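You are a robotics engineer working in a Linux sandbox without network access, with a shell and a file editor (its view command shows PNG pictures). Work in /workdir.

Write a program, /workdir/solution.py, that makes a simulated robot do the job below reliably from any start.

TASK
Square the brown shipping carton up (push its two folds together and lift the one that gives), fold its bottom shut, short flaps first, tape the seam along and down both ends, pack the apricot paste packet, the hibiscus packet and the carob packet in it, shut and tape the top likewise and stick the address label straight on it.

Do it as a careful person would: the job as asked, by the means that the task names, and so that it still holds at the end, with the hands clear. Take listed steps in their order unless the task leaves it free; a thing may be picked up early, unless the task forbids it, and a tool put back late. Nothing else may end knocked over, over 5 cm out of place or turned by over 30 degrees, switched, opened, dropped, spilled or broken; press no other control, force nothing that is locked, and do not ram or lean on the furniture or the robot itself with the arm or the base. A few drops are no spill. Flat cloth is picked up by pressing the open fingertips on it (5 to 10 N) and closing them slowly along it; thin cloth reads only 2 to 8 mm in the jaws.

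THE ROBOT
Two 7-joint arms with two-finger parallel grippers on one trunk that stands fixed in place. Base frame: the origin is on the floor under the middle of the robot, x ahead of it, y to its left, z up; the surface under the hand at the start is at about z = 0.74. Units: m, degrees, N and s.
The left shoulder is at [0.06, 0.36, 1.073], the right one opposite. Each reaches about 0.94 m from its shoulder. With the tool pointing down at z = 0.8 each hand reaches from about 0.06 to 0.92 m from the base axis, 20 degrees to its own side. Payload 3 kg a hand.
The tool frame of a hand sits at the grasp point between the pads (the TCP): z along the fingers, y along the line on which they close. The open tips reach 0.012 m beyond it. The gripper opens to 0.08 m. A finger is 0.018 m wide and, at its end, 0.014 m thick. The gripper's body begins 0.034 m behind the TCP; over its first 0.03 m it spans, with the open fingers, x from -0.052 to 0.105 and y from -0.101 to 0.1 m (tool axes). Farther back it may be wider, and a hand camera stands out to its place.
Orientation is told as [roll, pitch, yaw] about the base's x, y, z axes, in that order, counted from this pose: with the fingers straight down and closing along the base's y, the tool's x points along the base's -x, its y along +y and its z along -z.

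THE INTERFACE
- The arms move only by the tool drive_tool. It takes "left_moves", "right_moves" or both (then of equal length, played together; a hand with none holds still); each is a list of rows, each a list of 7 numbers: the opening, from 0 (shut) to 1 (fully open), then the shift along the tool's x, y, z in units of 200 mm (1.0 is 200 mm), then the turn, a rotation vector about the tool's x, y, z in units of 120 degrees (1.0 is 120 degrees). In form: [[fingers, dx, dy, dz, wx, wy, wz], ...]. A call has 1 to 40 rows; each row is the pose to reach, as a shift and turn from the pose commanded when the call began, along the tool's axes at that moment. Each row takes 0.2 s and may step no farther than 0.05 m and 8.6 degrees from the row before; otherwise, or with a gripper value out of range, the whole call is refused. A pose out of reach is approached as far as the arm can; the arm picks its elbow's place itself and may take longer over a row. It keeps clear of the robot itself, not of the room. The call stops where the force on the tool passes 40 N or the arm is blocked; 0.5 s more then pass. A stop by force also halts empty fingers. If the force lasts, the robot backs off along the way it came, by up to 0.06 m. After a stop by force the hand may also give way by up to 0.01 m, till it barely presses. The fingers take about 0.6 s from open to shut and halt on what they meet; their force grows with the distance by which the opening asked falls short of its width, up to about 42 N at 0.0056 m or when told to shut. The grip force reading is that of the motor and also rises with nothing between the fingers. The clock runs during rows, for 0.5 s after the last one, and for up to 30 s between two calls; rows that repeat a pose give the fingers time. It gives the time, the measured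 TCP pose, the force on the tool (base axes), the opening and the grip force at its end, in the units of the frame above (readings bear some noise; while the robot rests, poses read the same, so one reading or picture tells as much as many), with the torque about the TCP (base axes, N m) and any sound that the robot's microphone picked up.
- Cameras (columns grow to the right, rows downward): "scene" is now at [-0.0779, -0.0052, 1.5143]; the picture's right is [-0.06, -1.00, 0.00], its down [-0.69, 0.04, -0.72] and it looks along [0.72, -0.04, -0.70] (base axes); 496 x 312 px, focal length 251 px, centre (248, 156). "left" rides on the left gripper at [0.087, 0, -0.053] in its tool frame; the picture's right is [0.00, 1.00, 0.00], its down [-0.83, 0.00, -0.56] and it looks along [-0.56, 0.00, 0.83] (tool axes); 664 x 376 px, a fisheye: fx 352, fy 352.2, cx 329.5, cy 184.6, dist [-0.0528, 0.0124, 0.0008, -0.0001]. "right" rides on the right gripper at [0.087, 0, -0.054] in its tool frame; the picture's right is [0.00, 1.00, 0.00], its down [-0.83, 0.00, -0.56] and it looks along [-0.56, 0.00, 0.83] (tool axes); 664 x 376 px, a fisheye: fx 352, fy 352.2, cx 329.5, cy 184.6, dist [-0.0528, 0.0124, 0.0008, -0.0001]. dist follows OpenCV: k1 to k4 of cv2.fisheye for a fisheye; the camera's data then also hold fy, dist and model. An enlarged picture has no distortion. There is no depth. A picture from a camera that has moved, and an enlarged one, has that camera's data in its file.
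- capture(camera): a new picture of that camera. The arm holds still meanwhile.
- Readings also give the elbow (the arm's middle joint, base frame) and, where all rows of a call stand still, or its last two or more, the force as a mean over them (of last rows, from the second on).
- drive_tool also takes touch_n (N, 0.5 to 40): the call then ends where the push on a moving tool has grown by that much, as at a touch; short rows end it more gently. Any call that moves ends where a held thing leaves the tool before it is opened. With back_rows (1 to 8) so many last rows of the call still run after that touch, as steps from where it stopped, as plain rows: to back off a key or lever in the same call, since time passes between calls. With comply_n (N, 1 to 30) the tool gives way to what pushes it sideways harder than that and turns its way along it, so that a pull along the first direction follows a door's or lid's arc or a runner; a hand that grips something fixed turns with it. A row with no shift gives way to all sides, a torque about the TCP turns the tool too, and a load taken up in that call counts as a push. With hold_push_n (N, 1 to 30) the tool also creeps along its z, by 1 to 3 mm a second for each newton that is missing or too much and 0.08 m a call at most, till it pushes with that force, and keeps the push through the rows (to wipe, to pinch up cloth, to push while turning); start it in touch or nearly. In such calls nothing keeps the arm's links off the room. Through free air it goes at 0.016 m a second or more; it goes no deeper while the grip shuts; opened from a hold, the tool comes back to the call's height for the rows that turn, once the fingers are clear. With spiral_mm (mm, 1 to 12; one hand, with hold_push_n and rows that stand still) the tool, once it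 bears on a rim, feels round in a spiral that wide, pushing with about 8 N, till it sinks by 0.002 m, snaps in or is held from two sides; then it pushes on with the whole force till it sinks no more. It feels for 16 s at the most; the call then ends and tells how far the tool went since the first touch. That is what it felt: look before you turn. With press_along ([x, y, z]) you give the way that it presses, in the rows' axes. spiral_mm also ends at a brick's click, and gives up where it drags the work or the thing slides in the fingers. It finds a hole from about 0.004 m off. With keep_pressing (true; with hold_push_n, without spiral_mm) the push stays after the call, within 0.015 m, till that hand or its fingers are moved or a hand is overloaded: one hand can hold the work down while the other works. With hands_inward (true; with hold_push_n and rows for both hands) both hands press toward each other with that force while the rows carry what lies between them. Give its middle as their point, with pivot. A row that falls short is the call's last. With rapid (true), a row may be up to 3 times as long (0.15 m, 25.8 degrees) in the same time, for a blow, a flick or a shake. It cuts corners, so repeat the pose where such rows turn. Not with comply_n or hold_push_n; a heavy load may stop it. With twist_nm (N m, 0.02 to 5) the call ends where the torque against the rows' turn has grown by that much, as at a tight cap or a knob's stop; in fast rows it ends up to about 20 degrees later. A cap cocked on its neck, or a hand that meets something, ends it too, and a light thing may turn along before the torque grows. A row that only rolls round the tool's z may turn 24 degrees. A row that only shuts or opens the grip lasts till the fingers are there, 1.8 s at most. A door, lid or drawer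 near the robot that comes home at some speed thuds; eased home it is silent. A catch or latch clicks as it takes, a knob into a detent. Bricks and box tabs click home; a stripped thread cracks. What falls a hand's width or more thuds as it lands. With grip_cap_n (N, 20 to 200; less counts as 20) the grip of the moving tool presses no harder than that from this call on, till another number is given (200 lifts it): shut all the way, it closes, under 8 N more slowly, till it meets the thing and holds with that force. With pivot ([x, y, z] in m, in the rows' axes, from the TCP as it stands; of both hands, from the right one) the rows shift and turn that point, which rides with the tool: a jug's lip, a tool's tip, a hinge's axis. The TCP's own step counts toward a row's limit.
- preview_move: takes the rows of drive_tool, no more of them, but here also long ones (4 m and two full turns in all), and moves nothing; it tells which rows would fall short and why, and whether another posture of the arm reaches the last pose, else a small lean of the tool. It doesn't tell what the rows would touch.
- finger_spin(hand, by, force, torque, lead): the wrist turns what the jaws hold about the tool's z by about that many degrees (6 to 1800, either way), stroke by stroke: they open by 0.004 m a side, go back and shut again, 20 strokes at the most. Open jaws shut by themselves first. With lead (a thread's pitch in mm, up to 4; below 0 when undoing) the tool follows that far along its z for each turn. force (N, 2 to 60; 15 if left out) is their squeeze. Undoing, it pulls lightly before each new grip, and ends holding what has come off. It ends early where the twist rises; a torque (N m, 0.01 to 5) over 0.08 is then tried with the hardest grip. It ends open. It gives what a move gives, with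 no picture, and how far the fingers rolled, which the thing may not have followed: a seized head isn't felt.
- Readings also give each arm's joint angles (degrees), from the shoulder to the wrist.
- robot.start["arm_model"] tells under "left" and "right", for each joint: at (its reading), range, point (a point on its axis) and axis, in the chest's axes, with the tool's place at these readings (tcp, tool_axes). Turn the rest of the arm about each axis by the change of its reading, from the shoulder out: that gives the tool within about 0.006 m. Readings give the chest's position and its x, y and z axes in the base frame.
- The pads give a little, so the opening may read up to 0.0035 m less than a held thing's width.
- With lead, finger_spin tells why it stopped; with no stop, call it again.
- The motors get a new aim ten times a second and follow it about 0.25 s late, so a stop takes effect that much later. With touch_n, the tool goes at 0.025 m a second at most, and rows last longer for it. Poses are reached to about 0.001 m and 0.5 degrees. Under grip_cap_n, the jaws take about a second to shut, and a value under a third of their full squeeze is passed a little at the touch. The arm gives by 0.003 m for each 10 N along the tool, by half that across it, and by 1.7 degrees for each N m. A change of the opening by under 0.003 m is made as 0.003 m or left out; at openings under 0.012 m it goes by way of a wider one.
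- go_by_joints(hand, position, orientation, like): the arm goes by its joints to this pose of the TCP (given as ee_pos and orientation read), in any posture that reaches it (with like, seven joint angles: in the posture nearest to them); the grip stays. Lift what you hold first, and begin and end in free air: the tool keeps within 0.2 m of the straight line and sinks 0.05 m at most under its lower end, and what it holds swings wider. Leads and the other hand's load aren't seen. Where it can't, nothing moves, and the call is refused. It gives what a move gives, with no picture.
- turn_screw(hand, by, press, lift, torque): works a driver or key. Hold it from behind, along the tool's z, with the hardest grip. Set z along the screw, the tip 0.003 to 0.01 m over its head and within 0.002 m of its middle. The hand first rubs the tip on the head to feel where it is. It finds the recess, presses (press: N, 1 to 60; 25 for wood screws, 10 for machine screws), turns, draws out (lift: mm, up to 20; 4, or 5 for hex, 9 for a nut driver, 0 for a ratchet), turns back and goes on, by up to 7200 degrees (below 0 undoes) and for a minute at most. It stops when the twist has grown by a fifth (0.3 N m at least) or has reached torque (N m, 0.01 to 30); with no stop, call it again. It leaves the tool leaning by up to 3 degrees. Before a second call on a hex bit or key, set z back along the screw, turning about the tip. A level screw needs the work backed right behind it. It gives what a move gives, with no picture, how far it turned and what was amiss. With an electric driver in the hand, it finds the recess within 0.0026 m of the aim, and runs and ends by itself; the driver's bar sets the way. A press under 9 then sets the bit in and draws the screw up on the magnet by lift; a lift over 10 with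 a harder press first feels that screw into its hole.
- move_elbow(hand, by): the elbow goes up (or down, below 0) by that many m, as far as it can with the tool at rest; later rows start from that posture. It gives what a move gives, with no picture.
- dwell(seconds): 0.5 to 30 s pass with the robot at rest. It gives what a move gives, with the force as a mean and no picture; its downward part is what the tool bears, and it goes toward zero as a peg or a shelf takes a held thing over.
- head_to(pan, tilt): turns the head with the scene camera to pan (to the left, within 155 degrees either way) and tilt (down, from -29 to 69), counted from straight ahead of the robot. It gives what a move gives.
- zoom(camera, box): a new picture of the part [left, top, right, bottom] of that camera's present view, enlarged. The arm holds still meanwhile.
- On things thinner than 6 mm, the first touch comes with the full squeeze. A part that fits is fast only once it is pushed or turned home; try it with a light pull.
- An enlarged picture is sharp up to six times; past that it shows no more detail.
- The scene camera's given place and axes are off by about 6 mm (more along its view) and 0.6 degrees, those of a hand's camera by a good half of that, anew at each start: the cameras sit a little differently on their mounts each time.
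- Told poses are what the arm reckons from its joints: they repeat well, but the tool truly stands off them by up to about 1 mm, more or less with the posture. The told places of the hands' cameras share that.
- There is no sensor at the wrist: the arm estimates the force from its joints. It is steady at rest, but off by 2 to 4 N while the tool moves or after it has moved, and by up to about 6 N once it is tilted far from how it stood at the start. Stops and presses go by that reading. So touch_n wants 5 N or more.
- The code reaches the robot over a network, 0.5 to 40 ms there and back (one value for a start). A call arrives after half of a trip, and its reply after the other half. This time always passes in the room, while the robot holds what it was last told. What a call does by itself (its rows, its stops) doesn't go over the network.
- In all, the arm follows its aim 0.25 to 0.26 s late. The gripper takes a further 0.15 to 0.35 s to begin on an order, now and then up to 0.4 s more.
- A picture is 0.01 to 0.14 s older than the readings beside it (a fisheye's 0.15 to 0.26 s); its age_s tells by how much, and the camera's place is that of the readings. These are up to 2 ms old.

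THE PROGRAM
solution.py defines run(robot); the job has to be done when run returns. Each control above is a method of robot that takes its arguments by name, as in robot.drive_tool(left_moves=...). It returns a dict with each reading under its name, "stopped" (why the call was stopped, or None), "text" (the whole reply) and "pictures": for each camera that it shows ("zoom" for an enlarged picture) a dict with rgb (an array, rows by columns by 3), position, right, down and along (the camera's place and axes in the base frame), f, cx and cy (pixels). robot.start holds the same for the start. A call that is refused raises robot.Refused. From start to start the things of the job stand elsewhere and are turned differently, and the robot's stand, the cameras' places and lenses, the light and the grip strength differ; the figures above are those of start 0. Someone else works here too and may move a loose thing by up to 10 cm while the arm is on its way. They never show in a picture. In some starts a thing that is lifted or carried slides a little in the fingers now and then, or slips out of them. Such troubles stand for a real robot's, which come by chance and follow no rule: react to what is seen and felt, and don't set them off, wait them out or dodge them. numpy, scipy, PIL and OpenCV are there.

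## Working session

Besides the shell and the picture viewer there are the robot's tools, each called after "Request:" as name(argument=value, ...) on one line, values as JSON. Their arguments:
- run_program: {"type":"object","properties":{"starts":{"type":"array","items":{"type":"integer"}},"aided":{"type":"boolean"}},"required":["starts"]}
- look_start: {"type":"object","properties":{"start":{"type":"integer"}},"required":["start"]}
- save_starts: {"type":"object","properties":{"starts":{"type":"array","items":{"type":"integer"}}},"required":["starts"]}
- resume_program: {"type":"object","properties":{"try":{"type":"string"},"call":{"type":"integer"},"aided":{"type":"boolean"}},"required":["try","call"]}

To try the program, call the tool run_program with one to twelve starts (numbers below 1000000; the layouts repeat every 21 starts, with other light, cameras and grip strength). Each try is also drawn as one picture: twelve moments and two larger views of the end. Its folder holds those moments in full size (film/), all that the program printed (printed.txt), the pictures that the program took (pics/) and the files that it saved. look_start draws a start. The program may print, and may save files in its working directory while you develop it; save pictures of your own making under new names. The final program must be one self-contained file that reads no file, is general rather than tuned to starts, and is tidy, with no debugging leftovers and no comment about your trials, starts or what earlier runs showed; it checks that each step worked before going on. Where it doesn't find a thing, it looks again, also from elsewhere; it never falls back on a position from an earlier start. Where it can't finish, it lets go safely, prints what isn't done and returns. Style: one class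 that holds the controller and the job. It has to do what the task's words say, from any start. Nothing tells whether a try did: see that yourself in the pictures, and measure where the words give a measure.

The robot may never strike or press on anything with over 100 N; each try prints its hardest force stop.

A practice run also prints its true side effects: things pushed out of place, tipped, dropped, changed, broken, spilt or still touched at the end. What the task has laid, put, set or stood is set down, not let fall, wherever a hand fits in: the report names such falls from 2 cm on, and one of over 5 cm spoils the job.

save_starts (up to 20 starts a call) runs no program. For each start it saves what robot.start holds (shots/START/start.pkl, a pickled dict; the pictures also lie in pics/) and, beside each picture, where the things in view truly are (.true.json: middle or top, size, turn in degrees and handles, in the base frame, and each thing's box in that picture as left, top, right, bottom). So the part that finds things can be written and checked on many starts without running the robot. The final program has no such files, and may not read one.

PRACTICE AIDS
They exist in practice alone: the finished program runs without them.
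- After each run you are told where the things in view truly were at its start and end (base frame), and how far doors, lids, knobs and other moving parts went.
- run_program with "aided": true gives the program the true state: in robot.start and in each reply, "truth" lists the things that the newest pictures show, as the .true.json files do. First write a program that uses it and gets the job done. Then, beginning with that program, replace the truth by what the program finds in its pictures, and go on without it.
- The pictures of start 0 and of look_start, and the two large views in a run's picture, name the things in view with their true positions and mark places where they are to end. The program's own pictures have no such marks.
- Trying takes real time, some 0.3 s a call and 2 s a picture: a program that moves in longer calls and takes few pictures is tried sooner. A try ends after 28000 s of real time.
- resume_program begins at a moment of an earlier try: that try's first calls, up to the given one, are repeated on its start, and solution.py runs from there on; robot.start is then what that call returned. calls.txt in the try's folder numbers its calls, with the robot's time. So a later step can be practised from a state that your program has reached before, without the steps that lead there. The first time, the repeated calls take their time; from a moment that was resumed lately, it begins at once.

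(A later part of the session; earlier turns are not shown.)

```bash
cd /workdir; cat src/d_look.py; cat src/a_see.py
```

```text
    # ---------------------------------------------------------------- looking

    def blind(self, camera):
        """Spheres round the parts of the robot that a camera may have in view, and round the gun while it is held."""
        parts = [carried(fingers(self.aim[hand][2]), *self.pose(hand)) + (0, 0, 0, 0.004) if hand == camera else
                 spheres(hand, self.reading(hand, "joint angles"), self.aim[hand][2]) + (0, 0, 0, 0.015) for hand in HANDS]
        if self.load == "tape gun":
            parts.append(carried(GUN_IN_HAND, *self.pose("left")) + (0, 0, 0, 0.012))
        return np.vstack(parts)

    def shoot(self, camera, corners=None):
        """A new picture with what is needed to chart it; that of the head is enlarged round the given corners."""
        if camera in HANDS:
            self.wait(0.5)
            picture = self.robot.capture(camera=camera)["pictures"][camera]
        else:
            pixels = np.clip(project(self.head, corners), 0, self.head["rgb"].shape[1::-1])
            picture = shifted(self.robot.zoom(camera=camera, box=[int(v) for v in (*pixels.min(0), *pixels.max(0))])["pictures"]["zoom"], *self.skew)
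        return picture, self.tint[camera], self.blind(camera), self.table

    def on_table(self, x, y):
        front, ahead = frame(*self.table)
        return 0 < (vec(x, y, 0) - front) @ ahead < WORK_DEPTH and abs((vec(x, y, 0) - front) @ left_of(ahead)) < TABLE_WIDTH / 2

    def find_table(self, shots):
        views = [chart(*shot, vec(0.8, 0, TABLE), 1.2, 0.01) for shot in shots]
        rows, columns = np.nonzero(sum(view["table"] for view in views) > 0.5)
        if len(rows) < 1000:
            raise RuntimeError("the table is not in view")
        middle = views[0]["corner"] + 0.01 * vec(np.median(columns), np.median(rows), 0)
        fits = [fit(views, table_model, (*(middle - 0.35 * heading(yaw))[:2], yaw), (0.08, 0.08, 10)) for yaw in range(-60, 61, 30)]
        self.table = max(fits, key=lambda place: agreement(views, table_model(*place)))

    def choose_parks(self):
        """Finds each hand a place that is clear of the walls, of the other arm's work and of the head's view of the table's middle."""
        def cost(hand, goal):
            strain, (balls,) = self.sweep(hand, [goal])
            apart = math.dist(goal[hand][0][:2], middle[:2])
            return strain + self.crowding(balls, 0.05) + max(0, -gap(balls[4:], view)) / 0.01 + max(apart - 0.55, 10 * (0.55 - apart))

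        front, ahead = frame(*self.table)
        eye, middle = vec(*self.robot.start["pictures"]["scene"]["position"]), front + 0.2 * ahead + 0.05 * left_of(ahead) + 0.85 * Z
        view = np.array([(*(eye + (middle - eye) * f), 0.27 * f) for f in np.linspace(0.2, 1, 12)])
        for hand in HANDS:
            goals = [{hand: (SHOULDER[hand] + 0.42 * heading(bearing) + 0.05 * Z, leaning(ahead, 0, -1), 1.0)} for bearing in range(-60, 61, 5)]
            self.parks.update(min(goals, key=functools.partial(cost, hand)))
        self.robot.head_to(pan=yaw_of(middle - eye), tilt=42)
        self.head = self.robot.capture(camera="scene")["pictures"]["scene"]

    def spot(self, name, shot, centre, span, pitch):
        """How like a thing the best match in one picture is, and its place. A good match where it was seen last counts first."""
        model, colour, size, height = THINGS[name]
        views = [chart(*shot, flat(centre) + (TABLE + height) * Z, span, pitch)]
        fits = [fit(views, model, self.places[name])] if name in self.places else []
        if not fits or likeness(views, model(*fits[0])) < 0.45:
            fits += search(views, model, colour, size, self.on_table)
        return max(((likeness(views, model(*place)), place) for place in fits if abs(place - centre)[:2].max() < span - 0.04),
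                   key=lambda match: match[0], default=(-1, None))

    def survey(self, *names):
        """Looks for things from the parking places and, while one is missing, from along the table's edge."""
        front, ahead = frame(*self.table)
        self.park()
        shots = [self.shoot(hand) for hand in HANDS] + [self.shoot("scene", block(*self.table, (0.25, 0, 0.05), (0.25, 0.62, 0.05)))]
        viewpoints = [("left", 0.33), ("right", -0.3), ("left", 0.05), ("right", -0.05)]
        while True:
            for name in list(names):
                sightings = [self.spot(name, shot, front + 0.23 * ahead, 0.65, 0.003) for shot in shots]
                best, place = max(sightings, key=lambda sighting: sighting[0])
                if best > LIKE:
                    alike = [other for like, other in sightings if like > 0.7 * best and math.dist(other[:2], place[:2]) < 0.03]
                    self.places[name] = vec(*np.mean(alike, 0)[:2], place[2])
                    names = [other for other in names if other != name]
            if not names:
                return
            if not viewpoints:
                raise RuntimeError("not found: " + ", ".join(names))
            hand, side = viewpoints.pop(0)
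            self.swing_to(hand, self.hover({hand: (front + 0.08 * ahead + side * left_of(ahead), leaning(ahead, 0, -1), 1.0)}, 1.1))
            shots = [self.shoot(hand)]
            self.park(hand)

    def see_carton(self, model, *guesses):
        """The carton's place and shape in the head's picture, near one of the guesses or wherever it has got to."""
        x, y, yaw, *shape = guesses[0]
        shot = self.shoot("scene", block(x, y, 0, (0, 0, 0.12), (0.24, 0.28, 0.12)))
        views = [chart(*shot, vec(x, y, TABLE + 0.08), 0.36, 0.0016, blur=1.5)]
        fits = [fit(views, model, guess) for guess in guesses]
        if max(likeness(views, model(*values)) for values in fits) < 0.5:
            fits += search(views, model, "brown", 0.2, self.on_table, yaw + vec(-24, -12, 0, 12, 24), shape)
        values = max(fits, key=lambda values: agreement(views, model(*values)))
        if likeness(views, model(*values)) < 0.3:
            raise RuntimeError("the carton does not have the shape that it should")
        return values

    def see_flat(self, *guesses):
        self.park()
        self.places["carton"] = self.see_carton(flat_model, *guesses)
        return self.places["carton"]

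    def measure_box(self, place, short, long):
        """Measures the standing carton; the arguments tell where it is expected and how its flaps are bent."""
        values = self.see_carton(box_model(self.rim), (*place, short, long))
        self.box, self.bends = values[:3], values[3:]

    def see_box(self, place, short, long):
        self.park()
        self.measure_box(place, short, long)

    def see_label(self, model, place, height):
        """How like a model the head's picture is round a place, and the place that fits best."""
        shot = self.shoot("scene", block(*place, (0, 0, height), (0.14, 0.14, 0.04)))
        views = [chart(*shot, vec(*place[:2], TABLE + height), 0.15, 0.0012, blur=1.5)]
        found = fit(views, model, place, (0.005, 0.005, 3))
        return likeness(views, model(*found)), found

    def measure_flat(self):
        """Measures the flat carton from two opposite sides, so that a hand camera's errors cancel, and sets the head right by it."""
        self.skew = np.eye(3), np.zeros(3)
        before = self.see_flat(self.places["carton"])
        centre = frame(*before)[0]
        hand = min(HANDS, key=lambda hand: np.linalg.norm(centre - SHOULDER[hand]))
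        out = unit(flat(centre - SHOULDER[hand]))
        fits, slots = [], 0
        for d in (left_of(out), -left_of(out)):
            self.approach({hand: (centre - 0.08 * out - 0.11 * d + 1.02 * Z, leaning(d, 0, -1), 1.0)}, height=1.02)
            views = [chart(*self.shoot(hand), centre + (TABLE + 0.01) * Z, 0.3, 0.0012, blur=2)]
            fits.append(fit(views, flat_model, before))
            slots += agreement(views, slots_model(*fits[-1])) - agreement(views, slots_model(*fits[-1] + 180 * Z))
        after = self.see_flat(before)
        if math.dist(before[:2], after[:2]) > 0.012 or math.dist(fits[0][:2], fits[1][:2]) > 0.05:
            raise RuntimeError("the carton has moved")
        seen, true = self.see_carton(flat_model, (*after, 0)), np.mean(fits, 0)
        spin = turn(Z, true[2] - seen[2])
        self.skew = spin, flat(true) - spin @ flat(seen) - Z * seen[3] / 1000
        self.places["carton"] = true + 180 * (slots < 0) * Z

    def reach_for(self, name, grasps):
        """Brings a hand close to a thing, looking at it from there until it is where it was thought; gives the easiest grasp."""
        for _ in range(4):
            place = self.places[name]
            choice = self.easiest(grasps(place), name, 0.5 * np.arange(len(grasps(place))))
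            way = grasps(place)[choice]
            (hand,) = way[0]
            self.approach(*way)
            like, found = self.spot(name, self.shoot(hand), place, 0.22, 0.0012)
            if like > LIKE:
                found[2] = place[2] + wrap(found[2] - place[2], 180 if name in PACKETS else 360)
                self.places[name] = found
                if near(found, place, 0.02, 12):
                    return grasps(found)[choice][1:]
            else:
                self.survey(name)
        raise RuntimeError(f"the {name} was not where it had been seen")


TABLE, TABLE_WIDTH, TABLE_DEPTH, WORK_DEPTH = 0.74, 1.25, 0.85, 0.46
HALF_LONG, HALF_WIDE, WALL, FLAP, BOARD = 0.105, 0.07, 0.101, 0.07, 0.0035
HALF_FLAT, HALF_TUBE = HALF_LONG + HALF_WIDE, WALL / 2 + FLAP
LABEL_LONG, LABEL_WIDE, FEEDER, TRAY = 0.114, 0.076, 0.075, 0.004
CUBE = np.array([(x, y, z) for x in (-1, 1) for y in (-1, 1) for z in (-1, 1)], float)

# Colours as log(red / green), log(blue / green) and log(brightness), each counted from the table's own.
PALETTE = {"table": [(0, 0, 0), (0, -0.02, -0.6)],
           "grey": [(0.15, 0.08, -0.15), (0.15, 0.07, 0.5)],
           "dark": [(0.09, 0.15, -0.75), (0.12, 0.05, -1.4)],
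           "brown": [(0.36, -0.26, -0.1), (0.5, -0.5, -0.2), (0.48, -0.3, -0.8)],
           "orange": [(0.64, -1.1, -0.4), (0.62, -0.85, -0.45)],
           "red": [(1.35, -0.1, -0.6), (1.0, 0.12, -0.5)]}

# Colours as ranges of the first two, for things that have to be told from duller surroundings of the same hue.
RANGES = {"amber": ((0.4, -2), (1.0, -0.52)), "crimson": ((0.58, -0.14), (3, 1)), "cocoa": ((0.31, -0.52), (0.75, -0.04))}


def project(picture, points):
    d = points - picture["position"]
    x, y, z = d @ picture["right"], d @ picture["down"], d @ picture["along"]
    scale = 1 / np.maximum(z, 1e-3)
    if picture.get("model") == "fisheye":
        r = np.hypot(x, y) + 1e-9
        angle = np.arctan2(r, z)
        scale = angle * np.polyval([*picture["dist"][::-1], 1], angle ** 2) / r
    return np.stack([picture["cx"] + picture["f"] * x * scale, picture["cy"] + picture.get("fy", picture["f"]) * y * scale], -1)


def shifted(picture, R, by):
    """The same picture with its camera turned by R about the origin and then moved."""
    return {**picture, **{key: R @ picture[key] for key in ("right", "down", "along")}, "position": R @ picture["position"] + by}


def tints(rgb):
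    logs = np.log(cv2.GaussianBlur(rgb.astype(np.float32), (0, 0), 0.9) + 5)
    return np.dstack([logs[..., 0] - logs[..., 1], logs[..., 2] - logs[..., 1], logs.mean(2)])


def table_tint(picture):
    """The table is the largest greenish surface in view."""
    pixels = tints(picture["rgb"]).reshape(-1, 3)
    pixels = pixels[(pixels[:, 2] > 3.6) & (pixels[:, 1] < 0.15)]
    tint = np.median(pixels[pixels[:, 0] < np.percentile(pixels[:, 0], 4)], 0)
    for _ in range(4):
        tint = np.median(pixels[np.hypot(*(pixels - tint)[:, :2].T) < 0.07], 0)
    return tint


def chart(picture, tint, blind, table, centre, span, pitch, blur=0.1):
    """A picture redrawn on the level plane through centre: for each colour +1 where it shows, -1 where another does,
    and 0 where nothing is seen, the spheres in blind are in the way or the view passes in front of the table."""
    steps, eye = np.arange(-span, span, pitch), np.asarray(picture["position"])
    points = centre + steps[None, :, None] * X + steps[:, None, None] * Y
    pixels = project(picture, points).astype(np.float32)
    seen = cv2.remap(np.ones(picture["rgb"].shape[:2], np.float32), pixels, None, cv2.INTER_NEAREST)
    rays = (points - eye) / np.linalg.norm(points - eye, axis=2, keepdims=True)
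    for *ball, radius in blind:
        seen[rays @ (ball - eye) > math.sqrt(max(1e-6, (ball - eye) @ (ball - eye) - radius ** 2))] = 0
    if table is not None:
        seen[(eye + rays * (TABLE - eye[2]) / rays[..., 2:] - table) @ heading(table[2]) < -0.01] = 0
    shades = cv2.remap(tints(picture["rgb"]), pixels, None, cv2.INTER_LINEAR) - np.float32(tint)
    apart = {colour: np.min([np.linalg.norm((shades - np.float32(sample)) * np.float32((1, 1, 0.3)), axis=2)
                             for sample in samples], 0) for colour, samples in PALETTE.items()}
    best, second = np.sort(list(apart.values()), 0)[:2]
    view = {colour: seen * cv2.GaussianBlur(np.tanh((np.where(d > best, best, second) - d) / 0.06), (0, 0), blur) for colour, d in apart.items()}
    for colour, (low, high) in RANGES.items():
        inside = np.minimum(shades[..., :2] - np.float32(low), np.float32(high) - shades[..., :2]).min(2)
        view[colour] = seen * cv2.morphologyEx(np.tanh(inside / 0.04), cv2.MORPH_CLOSE, np.ones((5 if pitch < 0.002 else 1,) * 2))
    view["pale"] = -np.maximum(view["dark"], view["table"])
    view["card"] = np.maximum(view["brown"], view["orange"])
    view["blank"] = -np.maximum(view["card"], view["table"])
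    view["table"] = np.maximum(view["table"], -0.1)
    view["crack"] = seen * np.maximum(0, cv2.GaussianBlur(shades[..., 2], (0, 0), 0.006 / pitch) - shades[..., 2])
    return {"eye": eye, "corner": centre - (span, span, 0), "pitch": pitch, "seen": seen, **view}


def stencils(view, parts):
    """For each colour the pixels of a chart that convex parts (colour, corners) cover; later parts hide earlier ones."""
    canvas, colours = np.zeros(view["seen"].shape, np.uint8), list(dict(parts))
    for colour, corners in parts:
        rays = corners - view["eye"]
        cast = view["eye"] - view["corner"] + rays * ((view["corner"][2] - view["eye"][2]) / rays[:, 2:])
        outline = cv2.convexHull(np.round(cast[:, :2] * 16 / view["pitch"]).astype(np.int32))
        cv2.fillConvexPoly(canvas, outline, 1 + colours.index(colour), shift=4)
    return {colour: (canvas == 1 + k).view(np.uint8) for k, colour in enumerate(colours)}


def agreement(views, parts):
    """The area over which the charts show the parts' colours, less that over which they show others."""
    return sum(cv2.mean(view[colour], mask)[0] * cv2.countNonZero(mask) * view["pitch"] ** 2
               for view in views for colour, mask in stencils(view, parts).items())


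def likeness(views, parts):
    """1 where the parts show in their colours and those end at their edges, 0 or less where they don't show."""
    score = seen = whole = 0
    for view in views:
        rim = np.ones((1 + 2 * round(0.01 / view["pitch"]),) * 2, np.uint8)
        for colour, mask in stencils(view, parts).items():
            inside, around = mask > 0, cv2.dilate(mask, rim) > mask
            score += view[colour][inside].sum() - (view[colour] + view["seen"])[around].sum() * inside.sum() / max(1, around.sum())
            seen += view["seen"][inside].sum()
            whole += inside.sum() / len(views)
    return score / max(seen, 0.6 * whole, 1)


def descend(cost, guess, steps, tries=400):
    """The values near a guess at which a cost is least."""
    steps = np.asarray(steps, float)
    for scale in (1, 0.4):
        simplex = np.vstack([guess, guess + scale * np.diag(steps)]) / steps
        guess = steps * minimize(lambda values: cost(*values * steps), simplex[0], method="Nelder-Mead",
                                 options={"initial_simplex": simplex, "xatol": 0.02, "fatol": 1e9, "maxfev": tries}).x
    return guess


def fit(views, model, guess, steps=(0.01, 0.01, 5, 12, 12)):
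    return descend(lambda *values: -agreement(views, model(*values)), vec(*guess), steps[:len(guess)])


def search(views, model, colour, size, allowed, yaws=range(0, 360, 10), extra=()):
    """Fits of a model to the likeliest patches of a colour that are about size across; allowed(x, y) tells where."""
    def turned(x, y, *_):
        return max(((x, y, yaw, *extra) for yaw in yaws), key=lambda seed: agreement(views, model(*seed)))

    pitch, corner = views[0]["pitch"], views[0]["corner"]
    patches = np.maximum(sum(view[colour] for view in views) / np.maximum(1, sum(view["seen"] for view in views)), 0)
    patches = cv2.GaussianBlur(patches, (0, 0), size / pitch / 3) - cv2.GaussianBlur(patches, (0, 0), size / pitch)
    rows, columns = np.nonzero((patches == cv2.dilate(patches, np.ones((9, 9)))) & (patches > 0.03))
    peaks = [corner[:2] + pitch * vec(columns[k], rows[k]) for k in np.argsort(-patches[rows, columns])]
    seeds = [turned(*peak) for peak in [peak for peak in peaks if allowed(*peak)][:8]]
    seeds.sort(key=lambda seed: -likeness(views, model(*seed)))
    return [fit(views, model, turned(*fit(views, model, seed))) for seed in seeds[:3]]


def block(x, y, yaw, middle, half):
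    """Corners of a block whose middle is given in the frame that stands on the table at x, y, turned by yaw."""
    return vec(x, y, TABLE) + (CUBE * half + middle) @ turn(Z, yaw).T


def outline(place, half):
    """Points round a rectangle just over the table, as spheres of no size."""
    corners = block(*place, (0, 0, 0.01), (*half, 0))[[0, 2, 6, 4]]
    return np.vstack([beads(a, b, 15, 0) for a, b in zip(corners, np.roll(corners, 1, 0))])


def disc(x, y, radius, low, high):
    return np.array([(x + radius * cos(a), y + radius * sin(a), TABLE + z) for a in range(0, 360, 20) for z in (low, high)])


def table_model(x, y, yaw):
    """x, y: the middle of the front edge; yaw: from there to the back."""
    return [("table", block(x, y, yaw, (TABLE_DEPTH / 2, 0, -0.01), (TABLE_DEPTH / 2, TABLE_WIDTH / 2, 0.01)))]


def flat_model(x, y, yaw, raised_mm=0.0):
    return [("brown", block(x, y, yaw, (0, 0, 0.006 + raised_mm / 1000), (*half, 0.006)))
            for half in ((HALF_FLAT, WALL / 2), (HALF_FLAT - 0.005, HALF_TUBE - 0.001))]


def slots_model(x, y, yaw):
    """The slots between the upper layer's flaps: they lie nearer to the fold that stays on the table."""
    return [("crack", block(x, y, yaw, (HALF_WIDE - HALF_LONG, side * 0.085, 0.011), (0.007, 0.03, 0))) for side in (-1, 1)]


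def run_in(angle):
    """How far the fold that stays down is pushed along the table while the short walls rise by angle."""
    return min(0.08, 2 * HALF_WIDE * (1 - cos(angle)))


def tube_model(x, y, yaw, angle):
    """x, y, yaw: the place of the flat carton from which the tube would have been raised."""
    angle = min(angle, 120)
    bottom = block(x, y, yaw, (run_in(angle) - HALF_WIDE, 0, 0), (HALF_LONG + 0.002, HALF_TUBE - 0.001, 0))
    return [("brown", np.vstack([bottom, bottom + 2 * HALF_WIDE * (heading(yaw) * cos(angle) + Z * sin(angle)) + 2 * BOARD * Z]))]


def box_model(rim):
    """The carton standing up to rim, its short and long flaps bent inwards from upright by so many degrees."""
    def model(x, y, yaw, short, long):
        half_height = (rim - TABLE) / 2
        parts = [block(x, y, yaw, (0, 0, half_height), (HALF_LONG + BOARD, HALF_WIDE + BOARD, half_height))]
        for side in range(4):
            half, width, bend = (HALF_WIDE, HALF_LONG, long) if side % 2 else (HALF_LONG, HALF_WIDE, short)
            out = heading(yaw + 90 * side)
            up = Z * cos(bend) - out * sin(bend)
            parts.append(vec(x, y, rim) + out * (half + BOARD / 2) + up * FLAP / 2
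                         + CUBE @ [up * FLAP / 2, left_of(out) * width, np.cross(up, left_of(out)) * BOARD / 2])
        return [("card", part) for part in parts]
    return model


def gun_model(x, y, yaw):
    """x, y: the middle of the roll; yaw: from the handle to the head."""
    return [("red", block(x, y, yaw, (-0.126, -0.022, 0.029), (0.064, 0.011, 0.015))),
            ("orange", disc(x, y, 0.053, 0.005, 0.053)), ("red", disc(x, y, 0.036, 0.056, 0.058))]


def label_model(x, y, yaw):
    """x, y: the middle of the label; yaw: from its free end to the feeder's back."""
    return [("dark", block(x, y, yaw, (0.028, 0, FEEDER / 2), (0.052, 0.056, FEEDER / 2))),
            ("pale", block(x, y, yaw, (0.003, 0, FEEDER), (LABEL_LONG / 2 + 0.003, LABEL_WIDE / 2 + 0.002, 0)))]


def stuck_label_model(x, y, yaw):
    return [("blank", block(x, y, yaw, (0, 0, WALL + BOARD), (LABEL_LONG / 2, LABEL_WIDE / 2, 0)))]


def packet_model(colour, length, width, height):
    return lambda x, y, yaw: [(colour, block(x, y, yaw, (0, 0, TRAY + height / 2), (length / 2, width / 2, height / 2)))]


LIKE = 0.25

PACKETS = {"apricot paste packet": ("amber", 0.112, 0.052, 0.03), "hibiscus packet": ("crimson", 0.1, 0.052, 0.04),
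           "carob packet": ("cocoa", 0.09, 0.05, 0.036)}

# For each thing its model and the colour, size and height of the patch that gives it away.
THINGS = {"carton": (flat_model, "brown", 0.25, 0.01), "label": (label_model, "grey", 0.08, FEEDER), "tape gun": (gun_model, "red", 0.07, 0.058),
          **{name: (packet_model(colour, *size), colour, 0.06, size[2]) for name, (colour, *size) in PACKETS.items()}}

# The blocks that things take up.
BULK = {"label": [(0.028, 0, 0, 0.057, 0.06, FEEDER), (0, 0, FEEDER, 0.057, 0.042, 0)], "tray": [(0, 0, 0, 0.135, 0.075, 0.012)],
        "tape gun": [(0.03, -0.008, 0, 0.087, 0.062, 0.058), (-0.12, -0.022, 0, 0.07, 0.011, 0.044)],
        **{name: [(0, 0, 0, length / 2, width / 2, TRAY + height)] for name, (_, length, width, height) in PACKETS.items()}}
```

```bash
cd /workdir; cat dev/dbg.py; cat dev/mk.sh; cat dev/final.sh; cat tmp/x2.py; cat dev/t74.py; cat dev/t80.py; cat dev/t68.py
```

```text
# ---- development helpers
import sys, pickle, copy, traceback, time as _time
class Slow(BaseException): pass
_LOG=open('log.txt','w')
def log(*a): _LOG.write(' '.join(str(x) for x in a)+'\n'); _LOG.flush()
def truth(out): return {t['name'].replace('brown shipping carton','C').strip():t for t in out.get('truth',[])}
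def fmt(a,k=1,n=0): return '['+' '.join('%.*f'%(n,x*k) for x in a)+']'
def where():
    f=sys._getframe(); names=[]
    while f:
        n=f.f_code.co_name
        if n not in ('where','f','<module>','<listcomp>','<genexpr>','<lambda>','<dictcomp>','run','drive','move'): names.append(n)
        if n=='drive': break
        f=f.f_back
    return '.'.join(names[::-1])
def true_place(T,name):
    k={'carton':'C','label':'address label','tape gun':'red tape gun'}.get(name,name)
    if k not in T: return None
    c=vec(*T[k]['centre']); y=T[k]['yaw']; a=heading(y)
    if name=='carton': c=c+0.07*a
    if name=='label': y+=90
    if name=='tape gun': c=c+0.037*a+0.006*left_of(a)
    return vec(c[0],c[1],y)
class Spy:
    def __init__(s,r): s.r=r; s.start=r.start; s.Refused=r.Refused; s.n=0; s.T=truth(r.start); s.t=r.start["time"]; s.slow=0; s.patience=2500; s.tell=4
    def __getattr__(s,name):
        def f(**kw):
            s.n+=1; t0=_time.time()
            try: o=getattr(s.r,name)(**kw)
            except s.Refused as e:
                log('#%d'%s.n,where(),name,'REFUSED',str(e)[:200])
                if _time.time()-t0>200: log('   NOTE SLOW',s.n,_time.time()-t0); raise Slow
                raise
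            dt=_time.time()-t0; rt=max(1,o.get('time',s.t)-s.t); s.t=o.get('time',s.t)
            if dt>20+12*rt:
                log('   NOTE SLOW',s.n,'%.0f s for %.1f'%(dt,rt)); s.slow+=dt
                if s.slow>s.patience: raise Slow
            s.T.update(truth(o)); T=truth(o); line='#%d t%.0f %s %s'%(s.n,o.get('time',-1),where(),name[:2])+(' REAL%.0f'%dt if dt>s.tell+3*rt else '')
            for h in HANDS:
                if h+'_moves' in kw or kw.get('hand')==h: line+=' | %s%s F%s T%s o%.1f q%s'%(h[0].upper(),fmt(o[h+'_ee_pos'],1000),fmt(o[h+'_wrist_force']),fmt(o[h+'_torque'],1,2),1000*o[h+'_opening'],fmt(o[h+'_joint angles']))
            line+=' || '+' '.join('%s=%.0f'%(''.join(w[0] for w in n.split()[1:]),t['now']) for n,t in sorted(T.items()) if 'now' in t and abs(t['now'])>1.5 and 'back wall' not in n)
            if 'C' in T: line+=' C%s y%.0f t%s'%(fmt(T['C']['centre'],1000),T['C']['yaw'],T['C']['tilt'])
            if 'left_opening' in o and o['left_grip_force']>8 and o['left_opening']>0.01:
                Rh=Rotation.from_euler('xyz',o['left_orientation'],degrees=True).as_matrix()@TOOL_DOWN
                for n,t in T.items():
                    d=Rh.T@(vec(*t.get('centre',(0,0,0)))-o['left_ee_pos'])
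                    if (n=='red tape gun' and np.linalg.norm(d)<0.12) or (n.endswith('packet') and np.linalg.norm(d)<0.04): line+=' HELD '+n[:5]+fmt(d,1000)+'g%.0f'%o['left_grip_force']+' tilt%s/%.0f'%(t['tilt'],math.degrees(math.acos((Rh@GUN_AXES.T)[2,2])))
            log(line)
            note=[l[:200] for l in o['text'].split('\n') if name in('drive_tool','go_by_joints','dwell') and not l.startswith(('left_','right_','time','chest','head','truth','left joints','right joints','stops so far','hardest press'))]
            if note: log('   NOTE',s.n,note)
            return o
        return f
class Dev(Job):
    def __init__(s,robot): super().__init__(Spy(robot)); s.k=0; s.dump=[]
    def shoot(s,camera,corners=None):
        shot=super().shoot(camera,corners); s.k+=1
        pickle.dump({'n':s.robot.n,'camera':camera,'where':where(),'tint':shot[1],'blind':shot[2],'skew':s.skew,'T':s.robot.T,'table':s.table,'places':dict(s.places),'rim':s.rim,'box':s.box,'bends':s.bends},open('shot%03d.pkl'%s.robot.n,'wb')); return shot
    def spot(s,name,shot,centre,span,pitch):
        like,p=super().spot(name,shot,centre,span,pitch); t=true_place(s.robot.T,name)
        log('   SPOT',name,'%.2f'%like,p is not None and fmt(p*(1000,1000,1)),'err',None if t is None or p is None else fmt((*1000*(p-t)[:2],wrap(p[2]-t[2],180)))); return like,p
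    def see_carton(s,model,*guess):
        global likeness
        keep=likeness
        def spy(*a): s.like=keep(*a); return s.like
        likeness=spy
        try: v=super().see_carton(model,*guess)
        finally: likeness=keep
        T=s.robot.T; t=None
        if 'C' in T:
            c=flat(T['C']['centre']); u=heading(T['C']['yaw']); n=left_of(u)
            t=c+0.07*u if model is flat_model else c+u*(0.07-run_in(v[3])) if model is tube_model else c+n*0.0718*np.sign(n@(flat(v[:3])-c))
        log('   SEE',model.__name__,'%.2f'%s.like,fmt(v[:2],1000),fmt(v[2:]),'err',t is not None and fmt((*1000*(v[:2]-t[:2]),wrap(v[2]-T['C']['yaw'],180)),1,1)); return v
    def see_label(s,model,place,height):
        like,p=super().see_label(model,place,height); t=true_place(s.robot.T,'label')
        log('   LABEL',model.__name__,'%.2f'%like,'off',fmt((p-place)*(1000,1000,1),1,1),'true off',t is not None and fmt((*1000*(t-place)[:2],wrap(t[2]-place[2],180)),1,1)); return like,p
    def measure_flat(s):
        super().measure_flat(); t=true_place(s.robot.T,'carton'); p=s.places['carton']
        log('   FLAT',fmt(p*(1000,1000,1)),'skew',fmt(s.skew[1]+s.skew[0]@flat(p)-flat(p),1000,1),'%.1f'%yaw_of(s.skew[0][:,0]),'err',t is not None and fmt((*1000*(p-t)[:2],wrap(p[2]-t[2])),1,1))
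    def best_place(s,costs,yaws):
        p=super().best_place(costs,yaws); log('   PLAN',costs.__name__,fmt(p*(1000,1000,1)),fmt(costs(p),1,1)); return p
    KEEP=('homes','aim','tint','places','parks','load','table','head','bench','berth','dock','box','bends','skew','rim','taped','creased')
    def back_off(s):
        try: super().back_off()
        except Exception as e: log('BACKOFF FAILED',repr(e)); raise
    def drive(s,first=0,last=99,tries=2):
        class Stop(Exception): pass
        def wrapped(k,what,step):
            n=[0]
            def f():
                if not n[0]: pickle.dump({'n':s.robot.n,'time':s.state['time'],**{a:copy.deepcopy(getattr(s,a)) for a in s.KEEP}},open('state%02d.pkl'%k,'wb'))
                n[0]+=1; log('STEP',k,what,'at call',s.robot.n,'t=%.0f'%s.state['time'])
                try: step()
                except (RuntimeError,s.robot.Refused) as e:
                    log('FAILED',k,repr(e),'|',' < '.join('%s:%d'%(f.name,f.lineno) for f in traceback.extract_tb(e.__traceback__)[::-1]))
                    if n[0]>=tries: print('GAVE UP',k,what,e); raise Stop
                    raise
            return what,f
        steps=[wrapped(k,*x) for k,x in list(enumerate(s.steps()))[first:last]]; s.steps=lambda:list(steps)
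        try: s.work(); log('DONE t=%.0f'%s.state['time'])
        except (Stop,Slow): pass
#!/bin/bash
# mk.sh first last tries [run folders to take the state from; RUN:STEP gives another first step]
cd /workdir; cat src/a_geo.py src/a_see.py src/b_poses.py src/c_arms.py src/d_look.py src/e_steps.py dev/dbg.py > solution.py
python3 - "$@" <<'P'
import sys,pickle,base64,zlib
first,last,tries=map(int,sys.argv[1:4]); s='\ndef run(robot):\n    j=Dev(robot); first=%d\n'%first
if len(sys.argv)>4:
    ds=[]
    for r in sys.argv[4:]:
        r,k=(r.split(':')+[first])[:2]; r=r.replace('runs/','')
        d=pickle.load(open('runs/%s/state%02d.pkl'%(r,int(k)),'rb')); print(r,'resume at call',d['n']); ds.append({**d,'first':int(k),'head':{**d['head'],'rgb':0*d['head']['rgb']}})
    s+='    import base64,zlib; ds=pickle.loads(zlib.decompress(base64.b64decode(%r)))\n'%base64.b64encode(zlib.compress(pickle.dumps(ds)))
    s+='    d=min(ds,key=lambda d:sum(math.dist(d["aim"][h][0],j.aim[h][0]) for h in HANDS)+0.001*abs(d.get("time",j.state["time"])-j.state["time"])+(math.dist(d["C"],j.robot.T["C"]["centre"]) if "C" in d and "C" in j.robot.T else 0)); j.robot.n=d.pop("n"); first=d.pop("first"); j.__dict__.update(d)\n'
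open('solution.py','a').write(s+'    j.drive(first,%d,%d)\n'%(last,tries))
P
python3 -m pyflakes solution.py 2>/dev/null; python3 -c "import ast;ast.parse(open('solution.py').read())"
#!/bin/bash
cd /workdir; (cat src/head.py; cat src/a_geo.py src/a_see.py src/b_poses.py src/c_arms.py src/d_look.py src/e_steps.py; printf '\n\ndef run(robot):\n    Job(robot).work()\n') > solution.py; python3 -m pyflakes solution.py 2>/dev/null; python3 -c "import ast;ast.parse(open('solution.py').read())"

def trial(s,*a):
    s.find_table([(picture, s.tint[camera], s.blind(camera), None) for camera, picture in s.robot.start["pictures"].items()]); s.choose_parks(); s.survey('carton','tape gun',*PACKETS)
    def at(place,tilt,z,roll,ahead,up,jaws,aside=0):
        centre, R = frame(*place)[0], turn(Z, place[2]); A=axes(-X * sin(tilt) - Z * cos(tilt), -X)
        return {"left": (centre + R @ vec(-0.064+ahead,-0.022+aside,z) + (TABLE + 0.029 + up) * Z, R @ turn(X, roll) @ A, jaws)}
    def gun(): return s.robot.T['red tape gun']
    first=True
    for tilt,z,push,drop in ((5,0.007,0.004,0),(0,0.007,0.006,0),(-5,0.003,0.005,0),(-10,0.0,0.004,0),(-10,-0.006,0.003,0),(-18,0.0,0.002,0),(-25,0.003,0.002,0),(-5,0.003,0.005,0.3),(-5,0.003,0.005,0.3)):
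        place=s.places['tape gun'] if first else true_place(s.robot.T,'tape gun')
        roll=min((0,5,10,15,20,28),key=lambda r:s.course('left',[at(place,tilt,z,r,0,0,0)])[0]+r/10); loose=0.35+(roll/65)**2
        g=functools.partial(at,place,tilt,z)
        if first: s.approach(g(roll,-0.014,0.08,0.7),g(roll,0,0,0)); place=true_place(s.robot.T,'tape gun'); g=functools.partial(at,place,tilt,z); home=place; first=False
        s.move(g(roll,-0.014,0.06,0.7),g(roll,-0.014,0.03,0.7),exact=False)
        s.move(g(roll,-0.014,0,0.7),*[g(roll,-0.014,0,loose)]*5,g(roll,push+0.002,0,loose),g(roll,push,0,loose),step=0.01,exact=False)
        s.move(g(roll,push,0,0.0),rest=5,grip_cap_n=200); t0=gun()['tilt']
        back=-0.207*sin(roll)
        s.move(g(roll,push,0.04,0.0),g(0,push,0.09,0.0,back),step=0.008,exact=False); t1=gun()['tilt']
        s.move(g(0,push,0.3,0.0,back-0.03),exact=False); t2=gun()['tilt']
        s.move(g(0,push,0.3,0.0,back-0.03),rest=20,exact=False); t3=gun()['tilt']
        log('   EXP tilt',tilt,'z',z,'push',push,'roll',roll,'droop',t0,t1,t2,t3,'grip %.0f'%s.reading('left','grip_force'),'T',fmt(s.reading('left','torque'),1,2))
        if drop:
            before=true_place(s.robot.T,'tape gun')
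            s.move(s.here('left',jaws=0.32),rest=8) ; log('   DROP',fmt((true_place(s.robot.T,'tape gun')-before)*(1000,1000,1)),gun())
            s.move(s.here('left',jaws=0.7),rest=3)
        else:
            g=functools.partial(at,home,tilt,z)
            s.move(g(0,push,0.09,0.0,back),g(roll,push,0.04,0.0),exact=False); s.move(g(roll,push,0.002,0.0),step=0.008,exact=False); s.move(g(roll,push,0.002,0.7),rest=3,exact=False); s.move(g(roll,-0.01,0.06,0.7),exact=False)
Dev.drive=trial
exec(open('/workdir/dev/t56.py').read())
print(np.round(taping((0,0,0),0,0,0,50,0,12)['left'][1]-taping((0,0,0),0,0,0,62)['left'][1],3).max())
for s in map(int,sys.argv[2:]):
    j=setup(s); j.bench=j.best_place(j.bench_cost,(90,105,75,120)); j.dock=j.best_place(j.dock_cost,(25,10,40)); f=lambda p,c:'(%.3f %.3f %.0f)'%tuple(p)+'+'.join('%.1f'%x for x in c(p))
    tr=j.course('left',[taping(j.dock,HIGH_RIM+BOARD,*p) for p in GUN_WAY])[1]
    print(s,'D',f(j.dock,j.dock_cost),*[None if tr[k] is None else np.round(tr[k]).astype(int) for k in (2,7)],flush=True)
exec(open('/workdir/dev/t68.py').read().split('\nif __name__')[0])
exec('class Job2(Job):\n'+open('/workdir/src/d_look.py').read()); Job=Job2
def gm(c): return lambda x,y,yaw:[("red", block(x, y, yaw, (-0.126, -0.022, 0.029), (0.064, 0.011, 0.015))),('orange', disc(x, y, 0.053, float(c), 0.053)), ("red", disc(x, y, 0.036, 0.056, 0.058))]
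for run in sys.argv[2:]:
    o={'0.02':[],'0.035':[]}; j=setup(int(run.split('start')[1])%21); t=None
    S=list(shots(run)); T=[s['T']['red tape gun'] for s in S if 'red tape gun' in s['T']][0]; a=heading(T['yaw']); t=vec(*(vec(*T['centre'])+0.037*a+0.006*left_of(a))[:2],T['yaw'])
    for s in S:
        close='reach_for' in s['where'] and '.tape.' in s['where'] and 'survey' not in s['where']
        if close or 'find_things' in s['where']:
            for c in o:
                THINGS['tape gun']=(gm(c),'red',0.07,0.058); j.table=s['table']; j.places=dict(s['places']); front,ahead=frame(*j.table)
                like,p=j.spot('tape gun',s['shot'],*((j.places['tape gun'],0.22,0.0012) if close else (front+0.23*ahead,0.65,0.003)))
                o[c].append('%s %.2f %s'%(s['camera'][0]+'*'*close,like,'' if p is None else '[%.0f %.0f %.0f]'%(*1000*(p-t)[:2],wrap(p[2]-t[2]))))
        if close: break
    for c in o: print(run[4:],c[:4],' | '.join(o[c]),flush=True)
exec(open('/workdir/dev/t56.py').read())
import json,glob
from PIL import Image
def loadpic(f):
    d=json.load(open(f[:-4]+'.json')); d={k:(np.array(v) if isinstance(v,list) else v) for k,v in d.items()}; d['rgb']=np.array(Image.open(f).convert('RGB')); return d
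def shots(run):
    pk=sorted(glob.glob('/workdir/runs/%s/shot*.pkl'%run)); pics=[f for f in sorted(glob.glob('/workdir/runs/%s/pics/*.png'%run)) if not f.endswith('scene.png') and '/000_' not in f]
    for a,b in zip(pk,pics):
        s=pickle.load(open(a,'rb')); p=loadpic(b)
        if s['camera']=='scene': p=shifted(p,*s['skew'])
        s['shot']=(p,s['tint'],s['blind'],s['table']); s['file']=b; yield s
if __name__=='__main__':
  for run in sys.argv[2:]:
    out=[]
    for s in shots(run):
        if 'measure_flat' in s['where'] and s['camera']!='scene':
            T=s['T']['C']; t=flat(T['centre'])+0.07*heading(T['yaw']); before=s['places']['carton']
            v=[chart(*s['shot'],frame(*before)[0]+(TABLE+0.01)*Z,0.3,0.0012,blur=2)]
            f=fit(v,flat_model,before); out.append('%s'%np.round((1000*(f-t)[:2]),1))
        if 'find_things' in s['where']: break
    print(run,*out)
```

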